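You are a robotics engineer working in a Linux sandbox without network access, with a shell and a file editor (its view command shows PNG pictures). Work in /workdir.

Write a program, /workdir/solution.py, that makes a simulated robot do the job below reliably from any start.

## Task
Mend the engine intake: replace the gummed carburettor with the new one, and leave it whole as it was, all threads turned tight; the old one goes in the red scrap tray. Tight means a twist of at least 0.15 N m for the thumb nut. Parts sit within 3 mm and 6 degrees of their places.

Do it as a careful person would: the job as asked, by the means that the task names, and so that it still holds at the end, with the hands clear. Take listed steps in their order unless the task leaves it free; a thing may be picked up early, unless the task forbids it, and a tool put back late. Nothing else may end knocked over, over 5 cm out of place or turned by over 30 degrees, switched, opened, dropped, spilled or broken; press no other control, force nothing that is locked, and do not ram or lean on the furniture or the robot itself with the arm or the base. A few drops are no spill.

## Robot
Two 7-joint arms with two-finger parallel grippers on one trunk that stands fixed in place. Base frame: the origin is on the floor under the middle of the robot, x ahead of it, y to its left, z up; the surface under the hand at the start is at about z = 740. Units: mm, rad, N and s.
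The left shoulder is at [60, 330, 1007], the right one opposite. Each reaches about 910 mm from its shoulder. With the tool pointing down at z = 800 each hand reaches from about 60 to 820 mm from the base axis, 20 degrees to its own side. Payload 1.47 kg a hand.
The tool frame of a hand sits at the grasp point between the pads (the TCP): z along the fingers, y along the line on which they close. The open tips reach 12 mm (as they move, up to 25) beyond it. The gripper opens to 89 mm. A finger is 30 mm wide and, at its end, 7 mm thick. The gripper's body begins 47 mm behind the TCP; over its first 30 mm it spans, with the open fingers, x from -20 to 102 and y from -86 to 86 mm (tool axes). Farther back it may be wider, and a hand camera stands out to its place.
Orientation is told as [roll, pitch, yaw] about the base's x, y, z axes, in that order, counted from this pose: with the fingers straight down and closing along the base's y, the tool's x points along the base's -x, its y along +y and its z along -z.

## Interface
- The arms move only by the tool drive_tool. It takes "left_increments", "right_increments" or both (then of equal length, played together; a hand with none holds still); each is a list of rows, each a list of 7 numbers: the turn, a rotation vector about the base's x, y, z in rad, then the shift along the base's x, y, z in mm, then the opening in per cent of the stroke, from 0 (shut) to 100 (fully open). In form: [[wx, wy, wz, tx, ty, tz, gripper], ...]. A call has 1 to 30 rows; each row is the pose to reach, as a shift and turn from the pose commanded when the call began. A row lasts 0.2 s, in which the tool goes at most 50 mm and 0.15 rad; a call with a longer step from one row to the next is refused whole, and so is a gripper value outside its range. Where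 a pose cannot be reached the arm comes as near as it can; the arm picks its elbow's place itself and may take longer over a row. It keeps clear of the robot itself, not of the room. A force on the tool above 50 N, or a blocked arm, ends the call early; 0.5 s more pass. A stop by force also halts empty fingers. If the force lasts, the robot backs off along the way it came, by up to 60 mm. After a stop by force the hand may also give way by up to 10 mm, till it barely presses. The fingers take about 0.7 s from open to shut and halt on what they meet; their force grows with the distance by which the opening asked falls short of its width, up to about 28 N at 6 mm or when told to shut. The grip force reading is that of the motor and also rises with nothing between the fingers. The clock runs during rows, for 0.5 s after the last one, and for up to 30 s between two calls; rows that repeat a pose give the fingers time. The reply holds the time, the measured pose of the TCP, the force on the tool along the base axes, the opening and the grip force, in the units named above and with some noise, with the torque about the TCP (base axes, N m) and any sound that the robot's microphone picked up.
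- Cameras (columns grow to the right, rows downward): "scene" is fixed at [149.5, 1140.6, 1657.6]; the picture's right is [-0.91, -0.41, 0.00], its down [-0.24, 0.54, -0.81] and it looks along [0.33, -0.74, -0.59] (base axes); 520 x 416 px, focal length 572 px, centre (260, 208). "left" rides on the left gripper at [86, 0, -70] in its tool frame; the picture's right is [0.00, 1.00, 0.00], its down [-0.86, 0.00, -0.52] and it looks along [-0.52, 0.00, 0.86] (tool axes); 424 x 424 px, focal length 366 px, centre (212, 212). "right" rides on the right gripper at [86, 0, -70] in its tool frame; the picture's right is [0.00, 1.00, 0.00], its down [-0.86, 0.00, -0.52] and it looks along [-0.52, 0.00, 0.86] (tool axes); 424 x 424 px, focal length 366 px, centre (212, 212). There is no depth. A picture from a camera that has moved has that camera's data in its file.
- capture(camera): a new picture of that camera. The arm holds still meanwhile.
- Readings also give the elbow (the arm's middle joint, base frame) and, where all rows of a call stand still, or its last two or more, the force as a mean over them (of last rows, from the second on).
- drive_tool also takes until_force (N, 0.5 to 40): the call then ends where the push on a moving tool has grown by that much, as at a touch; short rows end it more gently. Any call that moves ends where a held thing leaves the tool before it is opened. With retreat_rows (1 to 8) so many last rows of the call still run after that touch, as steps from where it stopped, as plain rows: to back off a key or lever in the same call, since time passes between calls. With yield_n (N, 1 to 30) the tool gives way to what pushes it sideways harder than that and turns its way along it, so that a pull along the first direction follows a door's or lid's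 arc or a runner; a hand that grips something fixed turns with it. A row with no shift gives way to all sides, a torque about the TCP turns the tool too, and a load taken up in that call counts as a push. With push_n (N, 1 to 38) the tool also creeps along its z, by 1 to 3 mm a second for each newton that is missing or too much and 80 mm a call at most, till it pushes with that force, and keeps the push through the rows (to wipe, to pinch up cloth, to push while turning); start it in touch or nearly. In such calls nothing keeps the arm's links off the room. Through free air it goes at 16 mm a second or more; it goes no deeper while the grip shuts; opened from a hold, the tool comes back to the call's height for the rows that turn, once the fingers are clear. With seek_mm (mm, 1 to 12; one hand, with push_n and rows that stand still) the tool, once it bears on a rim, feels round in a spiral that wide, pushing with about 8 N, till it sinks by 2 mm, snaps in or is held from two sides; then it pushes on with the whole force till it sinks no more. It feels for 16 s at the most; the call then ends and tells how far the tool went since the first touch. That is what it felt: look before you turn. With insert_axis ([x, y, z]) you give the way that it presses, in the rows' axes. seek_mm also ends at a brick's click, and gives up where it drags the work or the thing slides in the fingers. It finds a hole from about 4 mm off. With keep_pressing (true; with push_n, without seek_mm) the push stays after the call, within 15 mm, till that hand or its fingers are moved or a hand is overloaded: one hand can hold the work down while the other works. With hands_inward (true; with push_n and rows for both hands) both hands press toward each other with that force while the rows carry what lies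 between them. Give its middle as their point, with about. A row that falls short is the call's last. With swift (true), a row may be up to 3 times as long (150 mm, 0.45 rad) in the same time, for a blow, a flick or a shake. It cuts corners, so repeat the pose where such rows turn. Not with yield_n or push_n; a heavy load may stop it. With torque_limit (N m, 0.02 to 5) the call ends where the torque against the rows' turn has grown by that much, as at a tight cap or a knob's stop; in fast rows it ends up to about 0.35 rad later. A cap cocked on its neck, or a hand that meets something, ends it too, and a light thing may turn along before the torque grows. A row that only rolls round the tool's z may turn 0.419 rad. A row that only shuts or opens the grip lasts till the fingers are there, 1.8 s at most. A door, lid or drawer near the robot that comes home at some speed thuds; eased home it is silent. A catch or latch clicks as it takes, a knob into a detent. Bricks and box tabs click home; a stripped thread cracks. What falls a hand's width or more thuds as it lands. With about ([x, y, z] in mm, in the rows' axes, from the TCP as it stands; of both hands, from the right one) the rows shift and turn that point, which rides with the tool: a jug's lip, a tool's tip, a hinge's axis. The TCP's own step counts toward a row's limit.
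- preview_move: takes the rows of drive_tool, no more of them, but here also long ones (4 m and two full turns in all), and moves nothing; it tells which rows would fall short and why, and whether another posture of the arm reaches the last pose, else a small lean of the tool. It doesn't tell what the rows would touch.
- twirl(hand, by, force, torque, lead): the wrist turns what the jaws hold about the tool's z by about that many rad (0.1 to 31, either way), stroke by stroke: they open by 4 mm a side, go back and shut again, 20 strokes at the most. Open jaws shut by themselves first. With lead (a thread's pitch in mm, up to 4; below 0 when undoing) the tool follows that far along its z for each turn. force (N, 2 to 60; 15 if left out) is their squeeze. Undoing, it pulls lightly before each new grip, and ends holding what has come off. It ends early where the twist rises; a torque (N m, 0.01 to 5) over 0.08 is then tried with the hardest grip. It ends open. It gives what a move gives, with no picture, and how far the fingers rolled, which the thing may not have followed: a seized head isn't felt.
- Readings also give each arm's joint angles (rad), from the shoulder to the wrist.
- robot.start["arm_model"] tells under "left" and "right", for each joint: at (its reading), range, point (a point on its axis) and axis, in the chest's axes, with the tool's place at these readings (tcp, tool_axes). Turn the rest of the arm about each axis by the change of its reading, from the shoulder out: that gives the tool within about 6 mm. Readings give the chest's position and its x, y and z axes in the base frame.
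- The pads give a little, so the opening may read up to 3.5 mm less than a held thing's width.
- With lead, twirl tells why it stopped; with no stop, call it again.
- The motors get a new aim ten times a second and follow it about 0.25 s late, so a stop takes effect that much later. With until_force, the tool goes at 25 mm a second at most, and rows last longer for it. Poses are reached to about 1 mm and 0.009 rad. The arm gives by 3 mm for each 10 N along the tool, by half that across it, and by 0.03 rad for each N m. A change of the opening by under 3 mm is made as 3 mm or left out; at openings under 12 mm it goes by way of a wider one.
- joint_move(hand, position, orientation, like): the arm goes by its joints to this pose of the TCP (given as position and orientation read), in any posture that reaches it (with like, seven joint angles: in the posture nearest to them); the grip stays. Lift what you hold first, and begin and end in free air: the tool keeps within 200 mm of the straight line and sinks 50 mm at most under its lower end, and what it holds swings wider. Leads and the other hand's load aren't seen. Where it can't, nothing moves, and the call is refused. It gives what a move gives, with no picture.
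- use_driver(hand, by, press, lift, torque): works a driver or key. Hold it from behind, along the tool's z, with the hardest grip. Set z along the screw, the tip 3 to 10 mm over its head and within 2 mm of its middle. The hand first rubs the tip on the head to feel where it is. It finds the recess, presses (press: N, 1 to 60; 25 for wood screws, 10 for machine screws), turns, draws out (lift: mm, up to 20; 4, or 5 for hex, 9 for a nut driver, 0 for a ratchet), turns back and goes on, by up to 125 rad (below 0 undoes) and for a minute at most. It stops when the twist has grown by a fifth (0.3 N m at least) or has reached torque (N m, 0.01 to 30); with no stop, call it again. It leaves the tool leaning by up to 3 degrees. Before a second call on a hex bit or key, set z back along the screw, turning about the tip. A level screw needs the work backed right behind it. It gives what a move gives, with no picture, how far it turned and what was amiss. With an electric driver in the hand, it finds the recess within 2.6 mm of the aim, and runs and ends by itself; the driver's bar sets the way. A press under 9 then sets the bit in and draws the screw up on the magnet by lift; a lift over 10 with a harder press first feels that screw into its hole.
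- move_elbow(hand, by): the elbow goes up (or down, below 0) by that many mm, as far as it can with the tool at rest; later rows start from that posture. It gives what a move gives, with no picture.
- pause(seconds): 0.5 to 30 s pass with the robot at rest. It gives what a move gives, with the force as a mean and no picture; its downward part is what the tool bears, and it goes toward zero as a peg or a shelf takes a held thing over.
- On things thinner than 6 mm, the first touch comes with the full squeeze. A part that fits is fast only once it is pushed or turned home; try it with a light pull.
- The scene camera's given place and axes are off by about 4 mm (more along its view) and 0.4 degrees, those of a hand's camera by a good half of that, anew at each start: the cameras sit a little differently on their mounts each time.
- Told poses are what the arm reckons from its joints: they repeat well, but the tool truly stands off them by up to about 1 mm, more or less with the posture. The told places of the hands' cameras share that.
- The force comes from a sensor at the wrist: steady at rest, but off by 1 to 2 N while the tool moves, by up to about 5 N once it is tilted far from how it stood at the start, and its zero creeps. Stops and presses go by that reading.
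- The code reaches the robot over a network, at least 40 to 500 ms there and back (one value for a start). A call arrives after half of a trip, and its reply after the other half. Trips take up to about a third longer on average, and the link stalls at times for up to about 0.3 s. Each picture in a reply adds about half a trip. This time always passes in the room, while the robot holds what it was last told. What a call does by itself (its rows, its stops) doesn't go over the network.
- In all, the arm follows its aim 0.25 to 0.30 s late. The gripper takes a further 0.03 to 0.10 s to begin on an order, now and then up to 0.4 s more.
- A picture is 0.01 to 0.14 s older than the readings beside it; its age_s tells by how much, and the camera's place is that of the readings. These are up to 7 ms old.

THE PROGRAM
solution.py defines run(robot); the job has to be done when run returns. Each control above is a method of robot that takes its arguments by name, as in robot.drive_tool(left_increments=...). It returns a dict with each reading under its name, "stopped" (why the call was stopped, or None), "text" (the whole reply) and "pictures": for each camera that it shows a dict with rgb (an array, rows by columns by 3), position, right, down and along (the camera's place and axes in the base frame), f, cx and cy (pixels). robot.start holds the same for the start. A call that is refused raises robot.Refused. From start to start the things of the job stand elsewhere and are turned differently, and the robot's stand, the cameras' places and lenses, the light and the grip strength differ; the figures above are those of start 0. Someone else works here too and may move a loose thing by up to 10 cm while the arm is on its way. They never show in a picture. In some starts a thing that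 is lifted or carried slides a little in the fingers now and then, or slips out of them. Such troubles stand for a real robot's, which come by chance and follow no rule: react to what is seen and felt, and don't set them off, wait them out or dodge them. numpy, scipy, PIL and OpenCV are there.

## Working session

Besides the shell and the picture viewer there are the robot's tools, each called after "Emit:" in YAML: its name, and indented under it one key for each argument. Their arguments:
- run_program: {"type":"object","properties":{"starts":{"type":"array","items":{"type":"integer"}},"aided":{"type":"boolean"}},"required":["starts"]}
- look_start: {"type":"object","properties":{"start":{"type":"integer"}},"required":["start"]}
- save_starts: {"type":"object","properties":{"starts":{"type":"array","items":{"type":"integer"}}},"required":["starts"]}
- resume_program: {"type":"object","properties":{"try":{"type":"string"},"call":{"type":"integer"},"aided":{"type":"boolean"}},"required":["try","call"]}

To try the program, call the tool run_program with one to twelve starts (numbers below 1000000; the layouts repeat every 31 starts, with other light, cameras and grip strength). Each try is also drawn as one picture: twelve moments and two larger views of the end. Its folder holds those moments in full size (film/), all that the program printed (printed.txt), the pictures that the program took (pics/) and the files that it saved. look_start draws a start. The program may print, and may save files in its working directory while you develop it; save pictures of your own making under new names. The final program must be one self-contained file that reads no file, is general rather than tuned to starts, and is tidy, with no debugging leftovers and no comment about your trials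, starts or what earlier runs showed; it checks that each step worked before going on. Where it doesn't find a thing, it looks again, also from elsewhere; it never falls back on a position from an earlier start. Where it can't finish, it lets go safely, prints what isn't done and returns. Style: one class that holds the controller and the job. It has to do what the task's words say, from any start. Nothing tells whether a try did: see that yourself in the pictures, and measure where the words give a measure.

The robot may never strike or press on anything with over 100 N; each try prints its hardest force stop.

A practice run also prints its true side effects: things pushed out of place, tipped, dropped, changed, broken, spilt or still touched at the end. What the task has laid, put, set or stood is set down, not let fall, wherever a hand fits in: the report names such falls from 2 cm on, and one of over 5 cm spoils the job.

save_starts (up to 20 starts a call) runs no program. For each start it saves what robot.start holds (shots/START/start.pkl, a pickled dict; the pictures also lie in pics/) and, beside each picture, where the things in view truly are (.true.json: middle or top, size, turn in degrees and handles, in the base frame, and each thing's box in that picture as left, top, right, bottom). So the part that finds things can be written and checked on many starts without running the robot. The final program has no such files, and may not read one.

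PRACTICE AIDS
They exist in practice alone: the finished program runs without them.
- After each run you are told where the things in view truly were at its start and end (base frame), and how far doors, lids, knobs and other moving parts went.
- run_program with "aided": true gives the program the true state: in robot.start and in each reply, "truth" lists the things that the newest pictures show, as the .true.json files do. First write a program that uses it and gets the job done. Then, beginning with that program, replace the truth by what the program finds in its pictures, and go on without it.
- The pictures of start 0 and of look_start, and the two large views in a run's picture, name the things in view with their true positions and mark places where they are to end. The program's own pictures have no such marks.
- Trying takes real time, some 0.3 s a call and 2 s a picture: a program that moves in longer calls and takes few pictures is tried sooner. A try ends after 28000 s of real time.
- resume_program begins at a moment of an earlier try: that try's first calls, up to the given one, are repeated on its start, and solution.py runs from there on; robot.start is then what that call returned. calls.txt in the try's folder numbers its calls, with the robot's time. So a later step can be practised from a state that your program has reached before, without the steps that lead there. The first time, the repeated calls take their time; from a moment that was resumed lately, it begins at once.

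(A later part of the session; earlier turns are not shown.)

```bash
cd /workdir && ls dev dev/parts dev/parts_v1 && wc -l dev/parts/* && cat dev/parts/a_geometry.py dev/parts/b_shapes.py
```

```text
dev:
build.py
core.py
grid.py
hook.py
lib.py
mock.py
mont.py
parts
parts_v1
summ.py
t1.py
t2.py
t3.py
t4.py
t5.py
t6.py
t7.py
t8.py
t9.py
v2.py
vlib.py
x1.py
x10.py
x11.py
x12.py
x2.py
x3.py
x4.py
x5.py
x6.py
x7.py
x8.py
x9.py
xlib.py

dev/parts:
a_geometry.py
b_shapes.py
c_vision.py
d_arms.py
e_job.py

dev/parts_v1:
a_geometry.py
b_shapes.py
c_vision.py
d_arms.py
e_job.py
   81 dev/parts/a_geometry.py
  147 dev/parts/b_shapes.py
  210 dev/parts/c_vision.py
  128 dev/parts/d_arms.py
  646 dev/parts/e_job.py
 1212 total
"""Replace the gummed carburettor of an engine intake with the new one.

Lengths are in mm and angles in rad; a pose is a 4 x 4 matrix. The frame of a part lies in the
middle of its top face, with x along the line of the studs, y to the back and z up. The pieces
of the air cleaner all share the frame of its cover.
"""
from itertools import product
from types import SimpleNamespace

import cv2
import numpy as np
from numpy.linalg import inv, norm
from scipy.ndimage import maximum_filter1d
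from scipy.spatial import ConvexHull
from scipy.spatial.transform import Rotation

# ------------------------------------------------------------------------------------ geometry

DOWN = np.diag([-1.0, 1.0, -1.0, 1.0])  # the tool at yaw 0 with its fingers straight down


def pose(shift=(0, 0, 0), turn=(0, 0, 0)):
    matrix = np.eye(4)
    matrix[:3, :3] = cv2.Rodrigues(np.array(turn, float))[0]
    matrix[:3, 3] = shift
    return matrix


def upright(x=0, y=0, z=0, yaw=0):
    return pose((x, y, z), (0, 0, yaw))


def apply(matrix, points):
    """Points moved by a pose, or by each of a stack of poses."""
    shift = matrix[:3, 3] if matrix.ndim == 2 else matrix[:, None, :3, 3]
    return np.asarray(points, float) @ np.swapaxes(matrix[..., :3, :3], -1, -2) + shift


def dot(first, second):
    return (first * second).sum(-1)


def unit(vectors):
    return vectors / (norm(vectors, axis=-1, keepdims=True) + 1e-12)


def turn_of(matrix):
    return Rotation.from_matrix(matrix[:3, :3]).as_rotvec()


def way_between(start, goal):
    """The turn and the shift, in the base frame, that lead from one pose to another."""
    return np.r_[turn_of(goal @ inv(start)), goal[:3, 3] - start[:3, 3]]


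def yaw_of(matrix):
    return np.arctan2(matrix[1, 0] - matrix[0, 1], matrix[0, 0] + matrix[1, 1])


def tilt_of(matrix):
    return np.arccos(np.clip(matrix[..., 2, 2], -1, 1))


def wrap(angle):
    return (angle + np.pi) % (2 * np.pi) - np.pi


def raised(matrix, by):
    return upright(z=by) @ matrix


def apart(first, second):
    """The level distance between two poses."""
    return norm(first[:2, 3] - second[:2, 3])


def agree(first, second, distance, angle):
    way = way_between(first, second)
    return norm(way[3:]) < distance and norm(way[:3]) < angle


# -------------------------------------------------------------------------------------- shapes

RED, TEAL, GREY, DARK, BROWN, GREEN, YELLOW = range(7)
STUDS = (-27.0, 27.0)
SIGHT_STEP = np.pi / 12  # between the directions from which a shape's visible points are listed


def circle(radius, x=0.0, y=0.0, corners=24):
    angles = np.arange(corners) * 2 * np.pi / corners
    return np.c_[x + radius * np.cos(angles), y + radius * np.sin(angles)]


def hull(*outlines):
    return cv2.convexHull(np.vstack(outlines).astype(np.float32))[:, 0].astype(float)


def oval(radius):
    return hull(*(circle(radius, x, corners=12) for x in STUDS))


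def oblong(xs, ys):
    return hull(list(product(xs, ys)))


def rim(outline, z, count):
    """Points along a sharp, level edge. Each has a place, a direction and no normal."""
    closed = np.vstack([outline, outline[:1]])
    sides = np.diff(closed, axis=0)
    length = np.r_[0, np.cumsum(norm(sides, axis=1))]
    along = (np.arange(count) + 0.5) * length[-1] / count
    side = np.searchsorted(length, along) - 1
    points = np.zeros((count, 3, 3))
    points[:, 1, :2] = unit(sides[side])
    points[:, 0, :2] = closed[side] + points[:, 1, :2] * (along - length[side])[:, None]
    points[:, 0, 2] = z
    return points


def flank(outline, heights):
    """Points on a round wall with their normals; they make an edge where the sight grazes them."""
    normals = unit(outline - outline.mean(0))
    return np.array([((*point, z), (0, 0, 1), (*normal, 0))
                     for point, normal in zip(outline, normals) for z in heights])


def body(outline, top, bottom, edges=(), colours=(), frame=np.eye(4)):
    """A convex prism with its edge points and its coloured spots, given as (colour, xs, ys, zs)."""
    edges = np.concatenate([np.zeros((0, 3, 3)), *edges]) @ frame[:3, :3].T
    edges[:, 0] += frame[:3, 3]
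    spots = [(*apply(frame, place), colour) for colour, *axes in colours for place in product(*axes)]
    corners = apply(frame, [(*point, z) for point in outline for z in (top, bottom)])
    return SimpleNamespace(corners=corners, edges=edges, spots=np.reshape(spots, (-1, 4)))


def shown(form, eye):
    """Which of a shape's edge points, and then of its spots, are seen from a point in its frame."""
    points = np.vstack([form.edges[:, 0], form.spots[:, :3]])
    rays = unit(eye - points)
    seen = np.ones(len(points), bool)
    sideways = norm(np.cross(rays[:len(form.edges)], form.edges[:, 1]), axis=1)
    facing = dot(rays[:len(form.edges)], form.edges[:, 2]) / (sideways + 1e-9)
    seen[:len(form.edges)] = (sideways > 0.3) & (facing > -0.05) & (facing < 0.22)
    for planes in form.solids:
        rate = rays[seen] @ planes[:, :3].T + 1e-9
        distance = -(points[seen] @ planes[:, :3].T + planes[:, 3]) / rate
        enter = np.where(rate < 0, distance, 0).max(1)
        seen[seen] = np.where(rate > 0, distance, np.inf).min(1) - enter < 2
    return seen


def shape(bodies, period, turns=(np.eye(4),)):
    """What a part looks like, with its period of symmetry and the turns in which it can rest."""
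    corners = np.vstack([each.corners for each in bodies])
    form = SimpleNamespace(
        edges=np.concatenate([each.edges for each in bodies]),
        spots=np.vstack([each.spots for each in bodies]),
        solids=[np.unique(ConvexHull(each.corners).equations.round(4), axis=0) for each in bodies],
        corners=corners, box=np.array([corners.min(0), corners.max(0)]), period=period,
        rests=[raised(turn, -apply(turn, corners)[:, 2].min()) for turn in turns])
    form.shown = np.array([[shown(form, apply(upright(yaw=around) @ pose(turn=(0, down, 0)), (0, 0, 300)))
                            for around in np.arange(24) * SIGHT_STEP]
                           for down in np.arange(13) * SIGHT_STEP])
    return form


def thumb_nut(frame=np.eye(4)):
    head, hub = circle(12.5), circle(6.5)
    return [body(head, -1.2, -11.5, frame=frame,
                 edges=[rim(head, -1.2, 20), rim(head, -11.5, 20), flank(head, (-3, -6, -9))],
                 colours=[(DARK, (-12.3, 12.3), (0,), (-4, -8)), (DARK, (0,), (-12.3, 12.3), (-4, -8)),
                          (DARK, (-7, 7), (-7, 7), (-11.5,))]),
            body(circle(11.5), 0, -1.2, frame=frame,
                 edges=[rim(circle(11.5), 0, 28), rim(circle(3.1), 0, 20)],
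                 colours=[(DARK, (-6, 6), (-6, 6), (0,))]),
            body(hub, -11.5, -18, frame=frame,
                 edges=[rim(hub, -18, 20), rim(circle(3.1), -18, 12), flank(hub, (-13.5, -16))])]


def carburettor(metal, label):
    flange = hull(circle(18), *(circle(9, x, corners=12) for x in STUDS))
    flanges = [body(flange, 0, -6.5, frame=frame,
                    edges=[rim(flange, 0, 72), rim(flange, -6.5, 48), rim(circle(8.9), -0.8, 28),
                           *(rim(circle(3.4, x), -0.8, 14) for x in STUDS)],
                    colours=[(metal, (-17, 17), (-5, 5), (0,)), (metal, (0,), (-13.5, 13.5), (0,)),
                             (metal, (-17, 17), (-13, 13), (-3.2,))])
               for frame in (np.eye(4), pose((0, 0, -50), (np.pi, 0, 0)))]
    tubes = [body(circle(6.5, x), -6.5, -43.5, [flank(circle(6.5, x), np.linspace(-10, -40, 6))])
             for x in STUDS]
    drum = circle(18)
    bowl = body(drum, 43, 22, frame=pose((0, 0, -25), (np.pi / 2, 0, 0)),
                edges=[rim(drum, 41, 36), flank(drum, (24, 28, 32, 36, 40))],
                colours=[(label, (-9, 0, 9), (6.5, 12.5), (43,)), (label, (-8, 0, 8), (18,), (29.5, 36))])
    lever = oblong((-20, 2), (22, 25))
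    return shape([*flanges, *tubes, bowl, body(circle(14), -6.5, -43.5),
                  body(lever, -30, -36, [rim(lever, z, 14) for z in (-30, -36)],
                       [(DARK, (-16, -10, -4), (25,), (-33,))])], 2 * np.pi,
                 [np.eye(4), DOWN, *(pose(turn=(np.pi / 2, 0, 0)) @ upright(yaw=turn)
                                     for turn in (0, -1.19, 1.19, -2.63, 2.63))])


def ring(outer, inner, top, bottom, colour):
    """A piece of the air cleaner with an oval wall."""
    middle = (outer + inner) / 2
    return body(oval(outer), top, bottom,
                [rim(oval(outer), top, 72), rim(oval(inner), top, 56), rim(oval(outer), bottom, 48)],
                [(colour, (-20, 0, 20), (-middle, middle), (top,)),
                 (colour, (-27 - middle, 27 + middle), (0,), (top,))])


COVER = body(oval(29.7), 0, -39, [rim(oval(29.7), 0, 112), rim(oval(29.7), -39.2, 64),
                                  *(rim(circle(3.5, x), -0.3, 16) for x in STUDS)],
             [(RED, (-40, -15, 15, 40), (-19, 19), (0,))])
FOAM = ring(26.5, 21.5, -6, -39, YELLOW)
ELEMENT = ring(21, 14, -3, -39, BROWN)
COLLAR = ring(13.5, 11, -27, -39, DARK)
PLATE = body(oval(29.7), -39, -44, [rim(oval(29.7), z, 72) for z in (-39, -44)],
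             [(DARK, (-20, 0, 20), (-28.3, 28.3), (-39,)), (DARK, (-55, 55), (0,), (-39,))])
TRAY_OUTLINE = hull(*(circle(10, x, y) for x in (-65, 65) for y in (-50, 50)))

NUT = shape(thumb_nut(), 0, [pose(turn=(0, turn, 0)) for turn in (0, 0.79, np.pi / 2, np.pi)])
CLEANER = shape([COVER, body(oval(29.7), -39, -44)], np.pi)
INTAKE = shape([COVER, *thumb_nut(upright(STUDS[0], 0, 18)), *thumb_nut(upright(STUDS[1], 0, 18))], np.pi)
OLD_CARBURETTOR = carburettor(BROWN, RED)
NEW_CARBURETTOR = carburettor(GREY, GREEN)
TRAY = shape([body(TRAY_OUTLINE, 0, -35, [rim(TRAY_OUTLINE, 0, 96), rim(TRAY_OUTLINE, -35, 48)],
                   [(RED, (-60, -30, 30, 60), (-45, 0, 45), (0,))])], np.pi)
```

```bash
cd /workdir && cat dev/parts/c_vision.py && cat dev/v2.py
```

```text
# -------------------------------------------------------------------------------------- vision

WAYS = 8  # edge directions told apart in a search


def make_view(picture):
    """A picture with its camera, its colour classes and the strength and direction of its edges."""
    rgb = picture["rgb"].astype(np.float32)
    red, green, blue = cv2.GaussianBlur(rgb, (0, 0), 0.8).transpose(2, 0, 1)
    total = red + green + blue + 30
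    warm, yellow = (red - green) / total, (green - blue) / total
    grey = (abs(warm) < 0.06) & (abs(yellow) < 0.045)
    colours = np.array([(warm > 0.07) & (yellow < 0.45 * warm),
                        (warm < -0.025) & (yellow > 0) & (yellow < 0.035 - 0.4 * warm),
                        grey & (total > 240), grey & (total < 480),
                        (warm > 0.01) & (yellow > 0.03) & (yellow > 0.45 * warm),
                        (warm < -0.02) & (yellow > 0.035 - 0.4 * warm),
                        (yellow > 0.15) & (abs(warm) < 0.4 * yellow)], np.float32)
    tone = cv2.GaussianBlur(np.log(rgb + 40), (0, 0), 0.8)
    dx, dy = (cv2.Scharr(tone, -1, *order) / 32 for order in ((1, 0), (0, 1)))
    camera = np.eye(4)
    axes = np.array([picture[name] for name in ("right", "down", "along")]).T
    camera[:3, :3] = Rotation.from_matrix(axes).as_matrix()
    camera[:3, 3] = picture["position"]
    return SimpleNamespace(pose=camera, f=picture["f"], colours=colours,
                           centre=np.array([picture["cx"], picture["cy"]]) - 0.5,
                           slope=np.dstack([(dx * dx).sum(2), (dx * dy).sum(2), (dy * dy).sum(2)]))


def pixels(view, points):
    """Where points, given in the camera's frame, show in the picture."""
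    return points[..., :2] / np.maximum(points[..., 2:], 1) * view.f + view.centre


def in_picture(view, at):
    return ((at > 1) & (at < np.array(view.slope.shape[1::-1]) - 2)).all(-1)


def read_layers(view, layers, layer, at, outside):
    inside = in_picture(view, at)
    column, row = np.moveaxis((at * inside[..., None] + 0.5).astype(int), -1, 0)
    return np.where(inside, layers[layer, row, column], outside)


def contrast(slope, across):
    """The contrast of an edge that is crossed in the given direction; 1 is just a clear one."""
    xx, xy, yy = np.moveaxis(slope, -1, 0)
    x, y = across[..., 0], across[..., 1]
    square = np.maximum(xx * x * x + 2 * xy * x * y + yy * y * y, 0)
    return np.sqrt(square * (square / np.maximum(xx + yy, square + 1e-9)) ** 3) / 0.04


def saturated(value):
    return value ** 2 / (1 + value ** 2)


def project_edges(view, edges, turn, shift):
    """The pixels of edge points and the directions in which the edges are crossed there."""
    place, way, _ = np.moveaxis(edges @ turn.T, 1, 0)
    place = place + shift[..., None, :]
    at = pixels(view, place)
    return at, unit(pixels(view, place + 0.1 * way) - at)[..., ::-1] * (1, -1)


def colour_match(view, form, turn, shift, visible):
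    """The share of a part's visible spots that have their colour."""
    at = pixels(view, form.spots[:, :3] @ turn.T + shift[..., None, :])
    match = read_layers(view, view.colours, form.spots[:, 3].astype(int), at, 0.5)
    return dot(match, visible) / np.maximum(visible.sum(-1), 1)


def nearest_edges(view, form, seen, reach):
    """For a part at a pose in the camera's frame: the picture's edge next to each of its own."""
    edges = form.edges[shown(form, inv(seen)[:3, 3])[:len(form.edges)]]
    at, across = project_edges(view, edges, seen[:3, :3], seen[:3, 3])
    inside = in_picture(view, at)
    steps = np.arange(-2.5 * reach - 0.5, 2.5 * reach + 0.6, 0.5)
    line = (at[:, None] + across[:, None] * steps[:, None]).astype(np.float32)
    sharp = contrast(cv2.remap(view.slope, line, None, cv2.INTER_CUBIC), across[:, None])
    before, here, after = sharp[:, :-2], sharp[:, 1:-1], sharp[:, 2:]
    offset = steps[1:-1] + 0.25 * (after - before) / np.maximum(2 * here - before - after, 1e-6)
    peak = (here >= before) & (here > after)
    weight = peak * saturated(here / reach ** 0.5) * np.exp(-0.5 * np.minimum((offset / reach) ** 2, 50))
    best = np.arange(len(at)), weight.argmax(1)
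    target = at + across * (offset * peak)[best][:, None]
    return edges[inside, 0], target[inside], across[inside], weight[best][inside]


def fit(form, views, model, spread, reach):
    """Adjust parameters, each expected within its spread, till a part's edges meet the pictures'.

    model(parameters) gives the part's pose in the frame of each view's camera. Returns the
    parameters and the share of the edges that were found.
    """
    spread = np.array(spread, float)
    values = np.zeros(len(spread))
    for width in np.r_[np.geomspace(max(reach, 1), 1, 7), 1, 1]:
        matches = [nearest_edges(view, form, seen, width)
                   for view, seen in zip(views, model(values * spread))]

        def misfit(trial):
            errors = [trial * 0.7 * width]
            for view, seen, match in zip(views, model(trial * spread), matches):
                points, target, across, weight = match
                errors.append(dot(pixels(view, apply(seen, points)) - target, across) * np.sqrt(weight))
            return np.concatenate(errors)

        now = misfit(values)
        slopes = np.array([misfit(values + step) - now for step in np.eye(len(values)) * 1e-3])
        values = values - np.linalg.lstsq(slopes.T * 1e3, now, rcond=None)[0]
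    weights = np.concatenate([match[3] for match in matches])
    return values * spread, weights.sum() / max(len(weights), 50)


def refine(view, form, guess, spread, reach):
    """A part's pose near a guess, and a score from 0 to 1 for its edges and colours.

    The spread tells how far it may be off: three shifts and three turns in the base frame.
    """
    def moved(by):
        result = pose(turn=by[3:]) @ guess
        result[:3, 3] = guess[:3, 3] + by[:3]
        return result

    to_camera = inv(view.pose)
    by, edges = fit(form, [view], lambda values: [to_camera @ moved(values)], spread, reach)
    seen = to_camera @ moved(by)
    visible = shown(form, inv(seen)[:3, 3])[len(form.edges):]
    return moved(by), edges * (0.4 + 0.6 * colour_match(view, form, seen[:3, :3], seen[:3, 3], visible))


def sight_lines(turn, shifts):
    """For a part at some places in the camera's frame: the index into its list of visible points."""
    x, y, z = (-shifts @ turn).T
    return (np.round(np.arctan2(np.hypot(x, y), z) / SIGHT_STEP).astype(int),
            np.round(np.arctan2(y, x) / SIGHT_STEP).astype(int))


def recognise(view, form, poses, offsets, step, spread):
    """Try some poses of a part, each shifted by all offsets. Returns the best few with their scores."""
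    to_camera, count = inv(view.pose), len(form.edges)
    offsets = offsets @ to_camera[:3, :3].T
    trials = [(seen[:3, :3], offsets + seen[:3, 3]) for seen in to_camera @ np.array(poses)]
    colour = np.array([colour_match(view, form, *trial, form.shown[..., count:][sight_lines(*trial)])
                       * in_picture(view, pixels(view, trial[1])) for trial in trials])
    likely = colour >= max(colour.max(initial=0) - 0.35, 0.3)
    if not likely.any():
        return []
    slack = max(step * view.f / np.median(trials[0][1][likely.any(0), 2]), 2)
    angles = np.arange(WAYS) * np.pi / WAYS
    layers = np.array([cv2.dilate(saturated(contrast(view.slope, across)).astype(np.float32),
                                  np.ones((int(slack / 1.5) * 2 + 1,) * 2))
                       for across in np.c_[np.cos(angles), np.sin(angles)]])
    layers -= 0.6 * layers.mean(0)
    score = np.full(colour.shape, -1.0)
    for index, (turn, shifts) in enumerate(trials):
        chosen = np.flatnonzero(likely[index])
        visible = form.shown[..., :count:2][sight_lines(turn, shifts[chosen])]
        at, across = project_edges(view, form.edges[::2][visible.any(0)], turn, shifts[chosen])
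        way = np.round(np.arctan2(across[..., 1], across[..., 0]) * WAYS / np.pi).astype(int) % WAYS
        edges = dot(read_layers(view, layers, way, at, 0.15), visible[:, visible.any(0)])
        score[index, chosen] = edges / np.maximum(visible.sum(1), 1) + 0.4 * colour[index, chosen]
    found = []
    while len(found) < 8 and score.max() > 0:
        index, place = np.unravel_index(score.argmax(), score.shape)
        seen = np.eye(4)
        seen[:3, :3], seen[:3, 3] = trials[index][0], trials[index][1][place]
        found.append(refine(view, form, view.pose @ seen, spread, slack))
        similar = [np.trace(turn.T @ seen[:3, :3]) > 2.75 for turn, _ in trials]
        score[np.ix_(similar, norm(offsets - offsets[place], axis=1) < 2.5 * step)] = -1
    return found


def find_resting(view, form, rests, middle, radius, play=1.0, taken=()):
    """Look for a part in any of some resting poses round a point, but off the taken points."""
    size = form.box[1, 0]
    step = 1.2 + 0.07 * size
    steps = np.arange(-radius, radius + 1, step)
    offsets = np.array(np.meshgrid(steps + middle[0], steps + middle[1], 0.0)).reshape(3, -1).T
    for point in taken:
        offsets = offsets[norm(offsets[:, :2] - point, axis=1) > 18]
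    seen = apply(inv(view.pose), offsets + apply(rests[0], form.box.mean(0)) * (0, 0, 1))
    table = cv2.distanceTransform(view.colours[TEAL].astype(np.uint8), cv2.DIST_L2, 3)
    into_table = read_layers(view, table[None], 0, pixels(view, seen), np.inf) * seen[:, 2] / view.f
    offsets = offsets[(seen[:, 2] > 20) & (into_table < 0.5 * size)]
    poses = []
    for rest in rests:
        period = form.period if abs(rest[2, 2]) > 0.99 else 2 * np.pi
        poses += [upright(yaw=yaw) @ rest for yaw in np.arange(0, max(period - 0.01, 0.01), np.pi / 18)]
    return recognise(view, form, poses, offsets, step, (20, 20, play, 1e-6, 1e-6, 0.3))


def best_of(candidates):
    return max(candidates, key=lambda candidate: candidate[1], default=(None, 0.0))


def find_held(view, form, tool, expected):
    """Look for a part between the pads, where it may have slid and swung from its expected pose."""
    spread = (5, 5, 5, 0.1, 0.1, 0.1)
    found = refine(view, form, expected, spread, 3)
    if norm((inv(expected) @ found[0])[2, :2]) < 0.04:
        found = refine(view, form, expected, (5, 5, 2, 1e-6, 1e-6, 0.1), 3)
    if found[1] > 0.65:
        return found
    slides = list(product(np.arange(-12, 13, 1.5), (-1.5, 0, 1.5), np.arange(-6, 16, 1.5)))
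    swings = [expected @ pose(turn=tool[:3, 1] @ expected[:3, :3] * swing)
              for swing in np.arange(-10, 11) * 0.05]
    return best_of([found, *recognise(view, form, swings, slides @ tool[:3, :3].T, 1.2, spread)])


import sys,time; sys.path.insert(0,'/workdir/dev')
import vlib; from vlib import load,truth,tpose,start_truth,glob,pickle
t0=time.time()
exec(''.join(open('/workdir/dev/parts/'+f).read() for f in ['a_geometry.py','b_shapes.py','c_vision.py']))
LOAD=time.time()-t0
def draw(p,v,form,T,sc=2,txt='',crop=None):
    im=cv2.resize(p['rgb'][:,:,::-1],None,fx=sc,fy=sc,interpolation=cv2.INTER_CUBIC)
    if T is not None:
        seen=inv(v.pose)@T
        pts,tg,ac,w=nearest_edges(v,form,seen,1)
        for a,ww in zip(pixels(v,apply(seen,pts)),w): cv2.circle(im,tuple(((a+0.5)*sc).astype(int)),1,(0,255,255) if ww>0.4 else (255,0,255),-1)
        vis=shown(form,inv(seen)[:3,3])[len(form.edges):]; at=pixels(v,apply(seen,form.spots[:,:3]))
        m=read_layers(v,v.colours,form.spots[:,3].astype(int),at,0.5)
        for a,k in zip(at[vis],m[vis]): cv2.circle(im,tuple(((a+0.5)*sc).astype(int)),2,(255,128,0) if k else (0,0,255),-1)
        if crop:
            c=((pixels(v,apply(seen,form.box.mean(0)))+0.5)*sc).astype(int); im=np.pad(im,((crop,crop),(crop,crop),(0,0)))
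            c=np.clip(c,0,np.array(im.shape[1::-1])-2*crop)+crop; im=im[c[1]-crop//2:c[1]+crop//2,c[0]-crop//2:c[0]+crop//2].copy()
    cv2.putText(im,txt,(5,18),0,0.55,(255,255,255),2)
    return im
def sheet(ims,cols,out='view/a.png'):
    H=max(i.shape[0] for i in ims);W=max(i.shape[1] for i in ims)
    ims=[np.pad(i,((0,H-i.shape[0]),(0,W-i.shape[1]),(0,0))) for i in ims]
    while len(ims)%cols: ims.append(np.zeros_like(ims[0]))
    cv2.imwrite(out,np.vstack([np.hstack(ims[i:i+cols]) for i in range(0,len(ims),cols)]))
def rest_no(form,T): return int(np.argmax([r[2,:3]@T[2,:3] for r in form.rests]))
def find(v,form,floor,mid,rad,rests=None): return sorted(find_resting(v,form,[raised(r,floor) for r in (form.rests if rests is None else [form.rests[i] for i in rests])],mid,rad),key=lambda c:-c[1])
def summary(form,cs):
    d={}
    for T,s in cs: d.setdefault(rest_no(form,T),s)
    return ' '.join('r%d:%.2f'%kv for kv in d.items())
```

```bash
cd /workdir && cat dev/parts/d_arms.py
```

```text
# ------------------------------------------------------------------------------ arms and parts

STROKE = 89.0
UPPER_ARM, FOREARM, HAND, WRIST_OFFSET = 297.7, 351.1, 247.0, 76.0
REACH = 636.0  # from the shoulder to the wrist, a little short of full stretch
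ROLL = 2.8  # the usable range of the last joint, either way
PITCH = 1.0
TIGHT = 0.25  # N m
SURE = 0.55  # the least score of a sighting

# Heights over the top of the air cleaner.
PASSAGE, NUT_TOP, STUD_TOP, CARBURETTOR_TOP, TABLE_TOP = 130.0, 18.0, 7.5, -44.0, -170.0

ENGINE_POINTS = np.array([*product(np.linspace(-46, 46, 7), (-32, 32), (-108,)),
                          *product((-30, 0, 30), (-55, 55), (-122,)),
                          *product((0,), (-70, 70), (-128,)),
                          *product(STUDS, (0,), np.linspace(-94, STUD_TOP, 8))])
CELL = 10.0
CELLS = np.stack(np.mgrid[200:951:CELL, -800:801:CELL], -1)


def make_arm(start, name, side):
    shoulder = np.array(start["arm_model"][name]["point"][0]) @ np.array(start["chest axes"])
    return SimpleNamespace(name=name, side=side, shoulder=shoulder + start["chest position"],
                           opening=STROKE, load=None, grip=None, parked=False)


def make_part(name, form, width=0.0, opening=STROKE, grips=()):
    """A loose thing. Its grips are poses of the tool in the part's own frame."""
    return SimpleNamespace(name=name, form=form, height=-form.box[0, 2], width=width,
                           opening=opening, grips=grips, pose=None, mounted=False)


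def grips_from_above(height, yaws, leans=(0,)):
    return [upright(z=height, yaw=yaw) @ pose(turn=(0, lean, 0)) @ DOWN
            for yaw in yaws for lean in leans]


def wrist_of(arm, tool):
    """The wrist's place as seen from the shoulder."""
    fingers = tool[:3, 2]
    hub = tool[:3, 3] - HAND * fingers - arm.shoulder
    across = hub - (hub @ fingers) * fingers
    return hub - WRIST_OFFSET * across / norm(across)


def bearing_of(arm, point):
    return np.arctan2(point[1] - arm.shoulder[1], point[0] - arm.shoulder[0])


def roll_of(arm, tool):
    """The angle of the last joint at a pose of the tool."""
    return wrap(arm.side * (yaw_of(tool @ DOWN) - bearing_of(arm, tool[:3, 3])) - np.pi)


def rolled_to(arm, point, roll):
    """The pose with the fingers straight down at a point and the last joint at an angle."""
    return upright(*point, bearing_of(arm, point) + arm.side * (roll + np.pi)) @ DOWN


def posture(arm, tool):
    """Rough joint angles for a pose of the tool, with the elbow straight above the arm's line."""
    wrist = wrist_of(arm, tool)
    span = min(norm(wrist), REACH)
    lift = np.arccos((UPPER_ARM ** 2 + span ** 2 - FOREARM ** 2) / (2 * UPPER_ARM * span))
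    bend = np.arccos((span ** 2 - UPPER_ARM ** 2 - FOREARM ** 2) / (2 * UPPER_ARM * FOREARM))
    shoulder, elbow = np.arccos(wrist[2] / norm(wrist)) - lift - 0.172, bend + 0.395
    lean = np.arcsin(tool[:2, 2] @ wrist[:2] / norm(wrist[:2]))
    return [-arm.side * np.arctan2(wrist[1], wrist[0]), shoulder, 0.0, elbow, 0.0,
            np.pi - lean - shoulder - elbow, roll_of(arm, tool)]


def strain(arm, tool):
    """How awkward a pose of the tool is for an arm: 0 at best, infinite if it is out of reach."""
    wrist, roll = wrist_of(arm, tool), abs(roll_of(arm, tool))
    if norm(wrist) > REACH or norm(wrist[:2]) < 180 or roll > ROLL + 0.01:
        return np.inf
    return 0.05 * roll + 2 * max(roll - 2.3, 0) + max(norm(wrist) - 600, 0) / 40


def within_reach(arm, tool):
    """The pose itself, or the nearest one toward the shoulder that the arm reaches."""
    while norm(wrist_of(arm, tool)) > REACH:
        bearing = bearing_of(arm, tool[:3, 3])
        tool = upright(-3 * np.cos(bearing), -3 * np.sin(bearing)) @ tool
    return tool


def clearance(frame, boxes, points):
    """The distance from some boxes, each given by two corners in a frame, to the nearest point."""
    points = apply(inv(frame), points)
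    return min(np.maximum(low - points, points - high).max(1).min() for low, high in boxes)


def hand_boxes(opening):
    """The finger tips, the finger links and the gripper's body in the tool's frame."""
    tips, links = opening / 2 + 8, opening / 2 + 20
    return np.array([[(-15, -tips, -15), (15, tips, tips_at(opening))],
                     [(-15, -links, -47), (15, links, -15)], [(-30, -86, -250), (102, 86, -47)]])


def tips_at(opening):
    """How far the finger tips reach beyond the TCP."""
    return np.sqrt(55 ** 2 - (opening / 2 - 9) ** 2) - 30


def path_between(arm, start, goal):
    """Poses along the straight line between two, turning the way that the last joint allows."""
    ends = []
    for tool, roll in ((start, arm.roll), (goal, roll_of(arm, goal))):
        yaw = bearing_of(arm, tool[:3, 3]) + arm.side * (roll + np.pi)
        yaw += wrap(yaw_of(tool @ DOWN) - yaw)
        ends.append(np.r_[tool[:3, 3], yaw, turn_of(upright(yaw=-yaw) @ tool @ DOWN)])
    change = ends[1] - ends[0]
    count = int(max(norm(change[:3]) / 25, norm(change[3:]) / 0.13)) + 2
    return [upright(*step[:4]) @ pose(turn=step[4:]) @ DOWN for step in np.linspace(*ends, count)]


def tilt_of(matrix):
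    return np.arccos(np.clip(matrix[2, 2], -1, 1))


def alike(found, known, period):
    """Of the poses that look the same as the one found, the one turned most like a known pose."""
    turn = wrap(yaw_of(known) - yaw_of(found))
    return found @ upright(yaw=round(turn / period) * period if period else turn)
```

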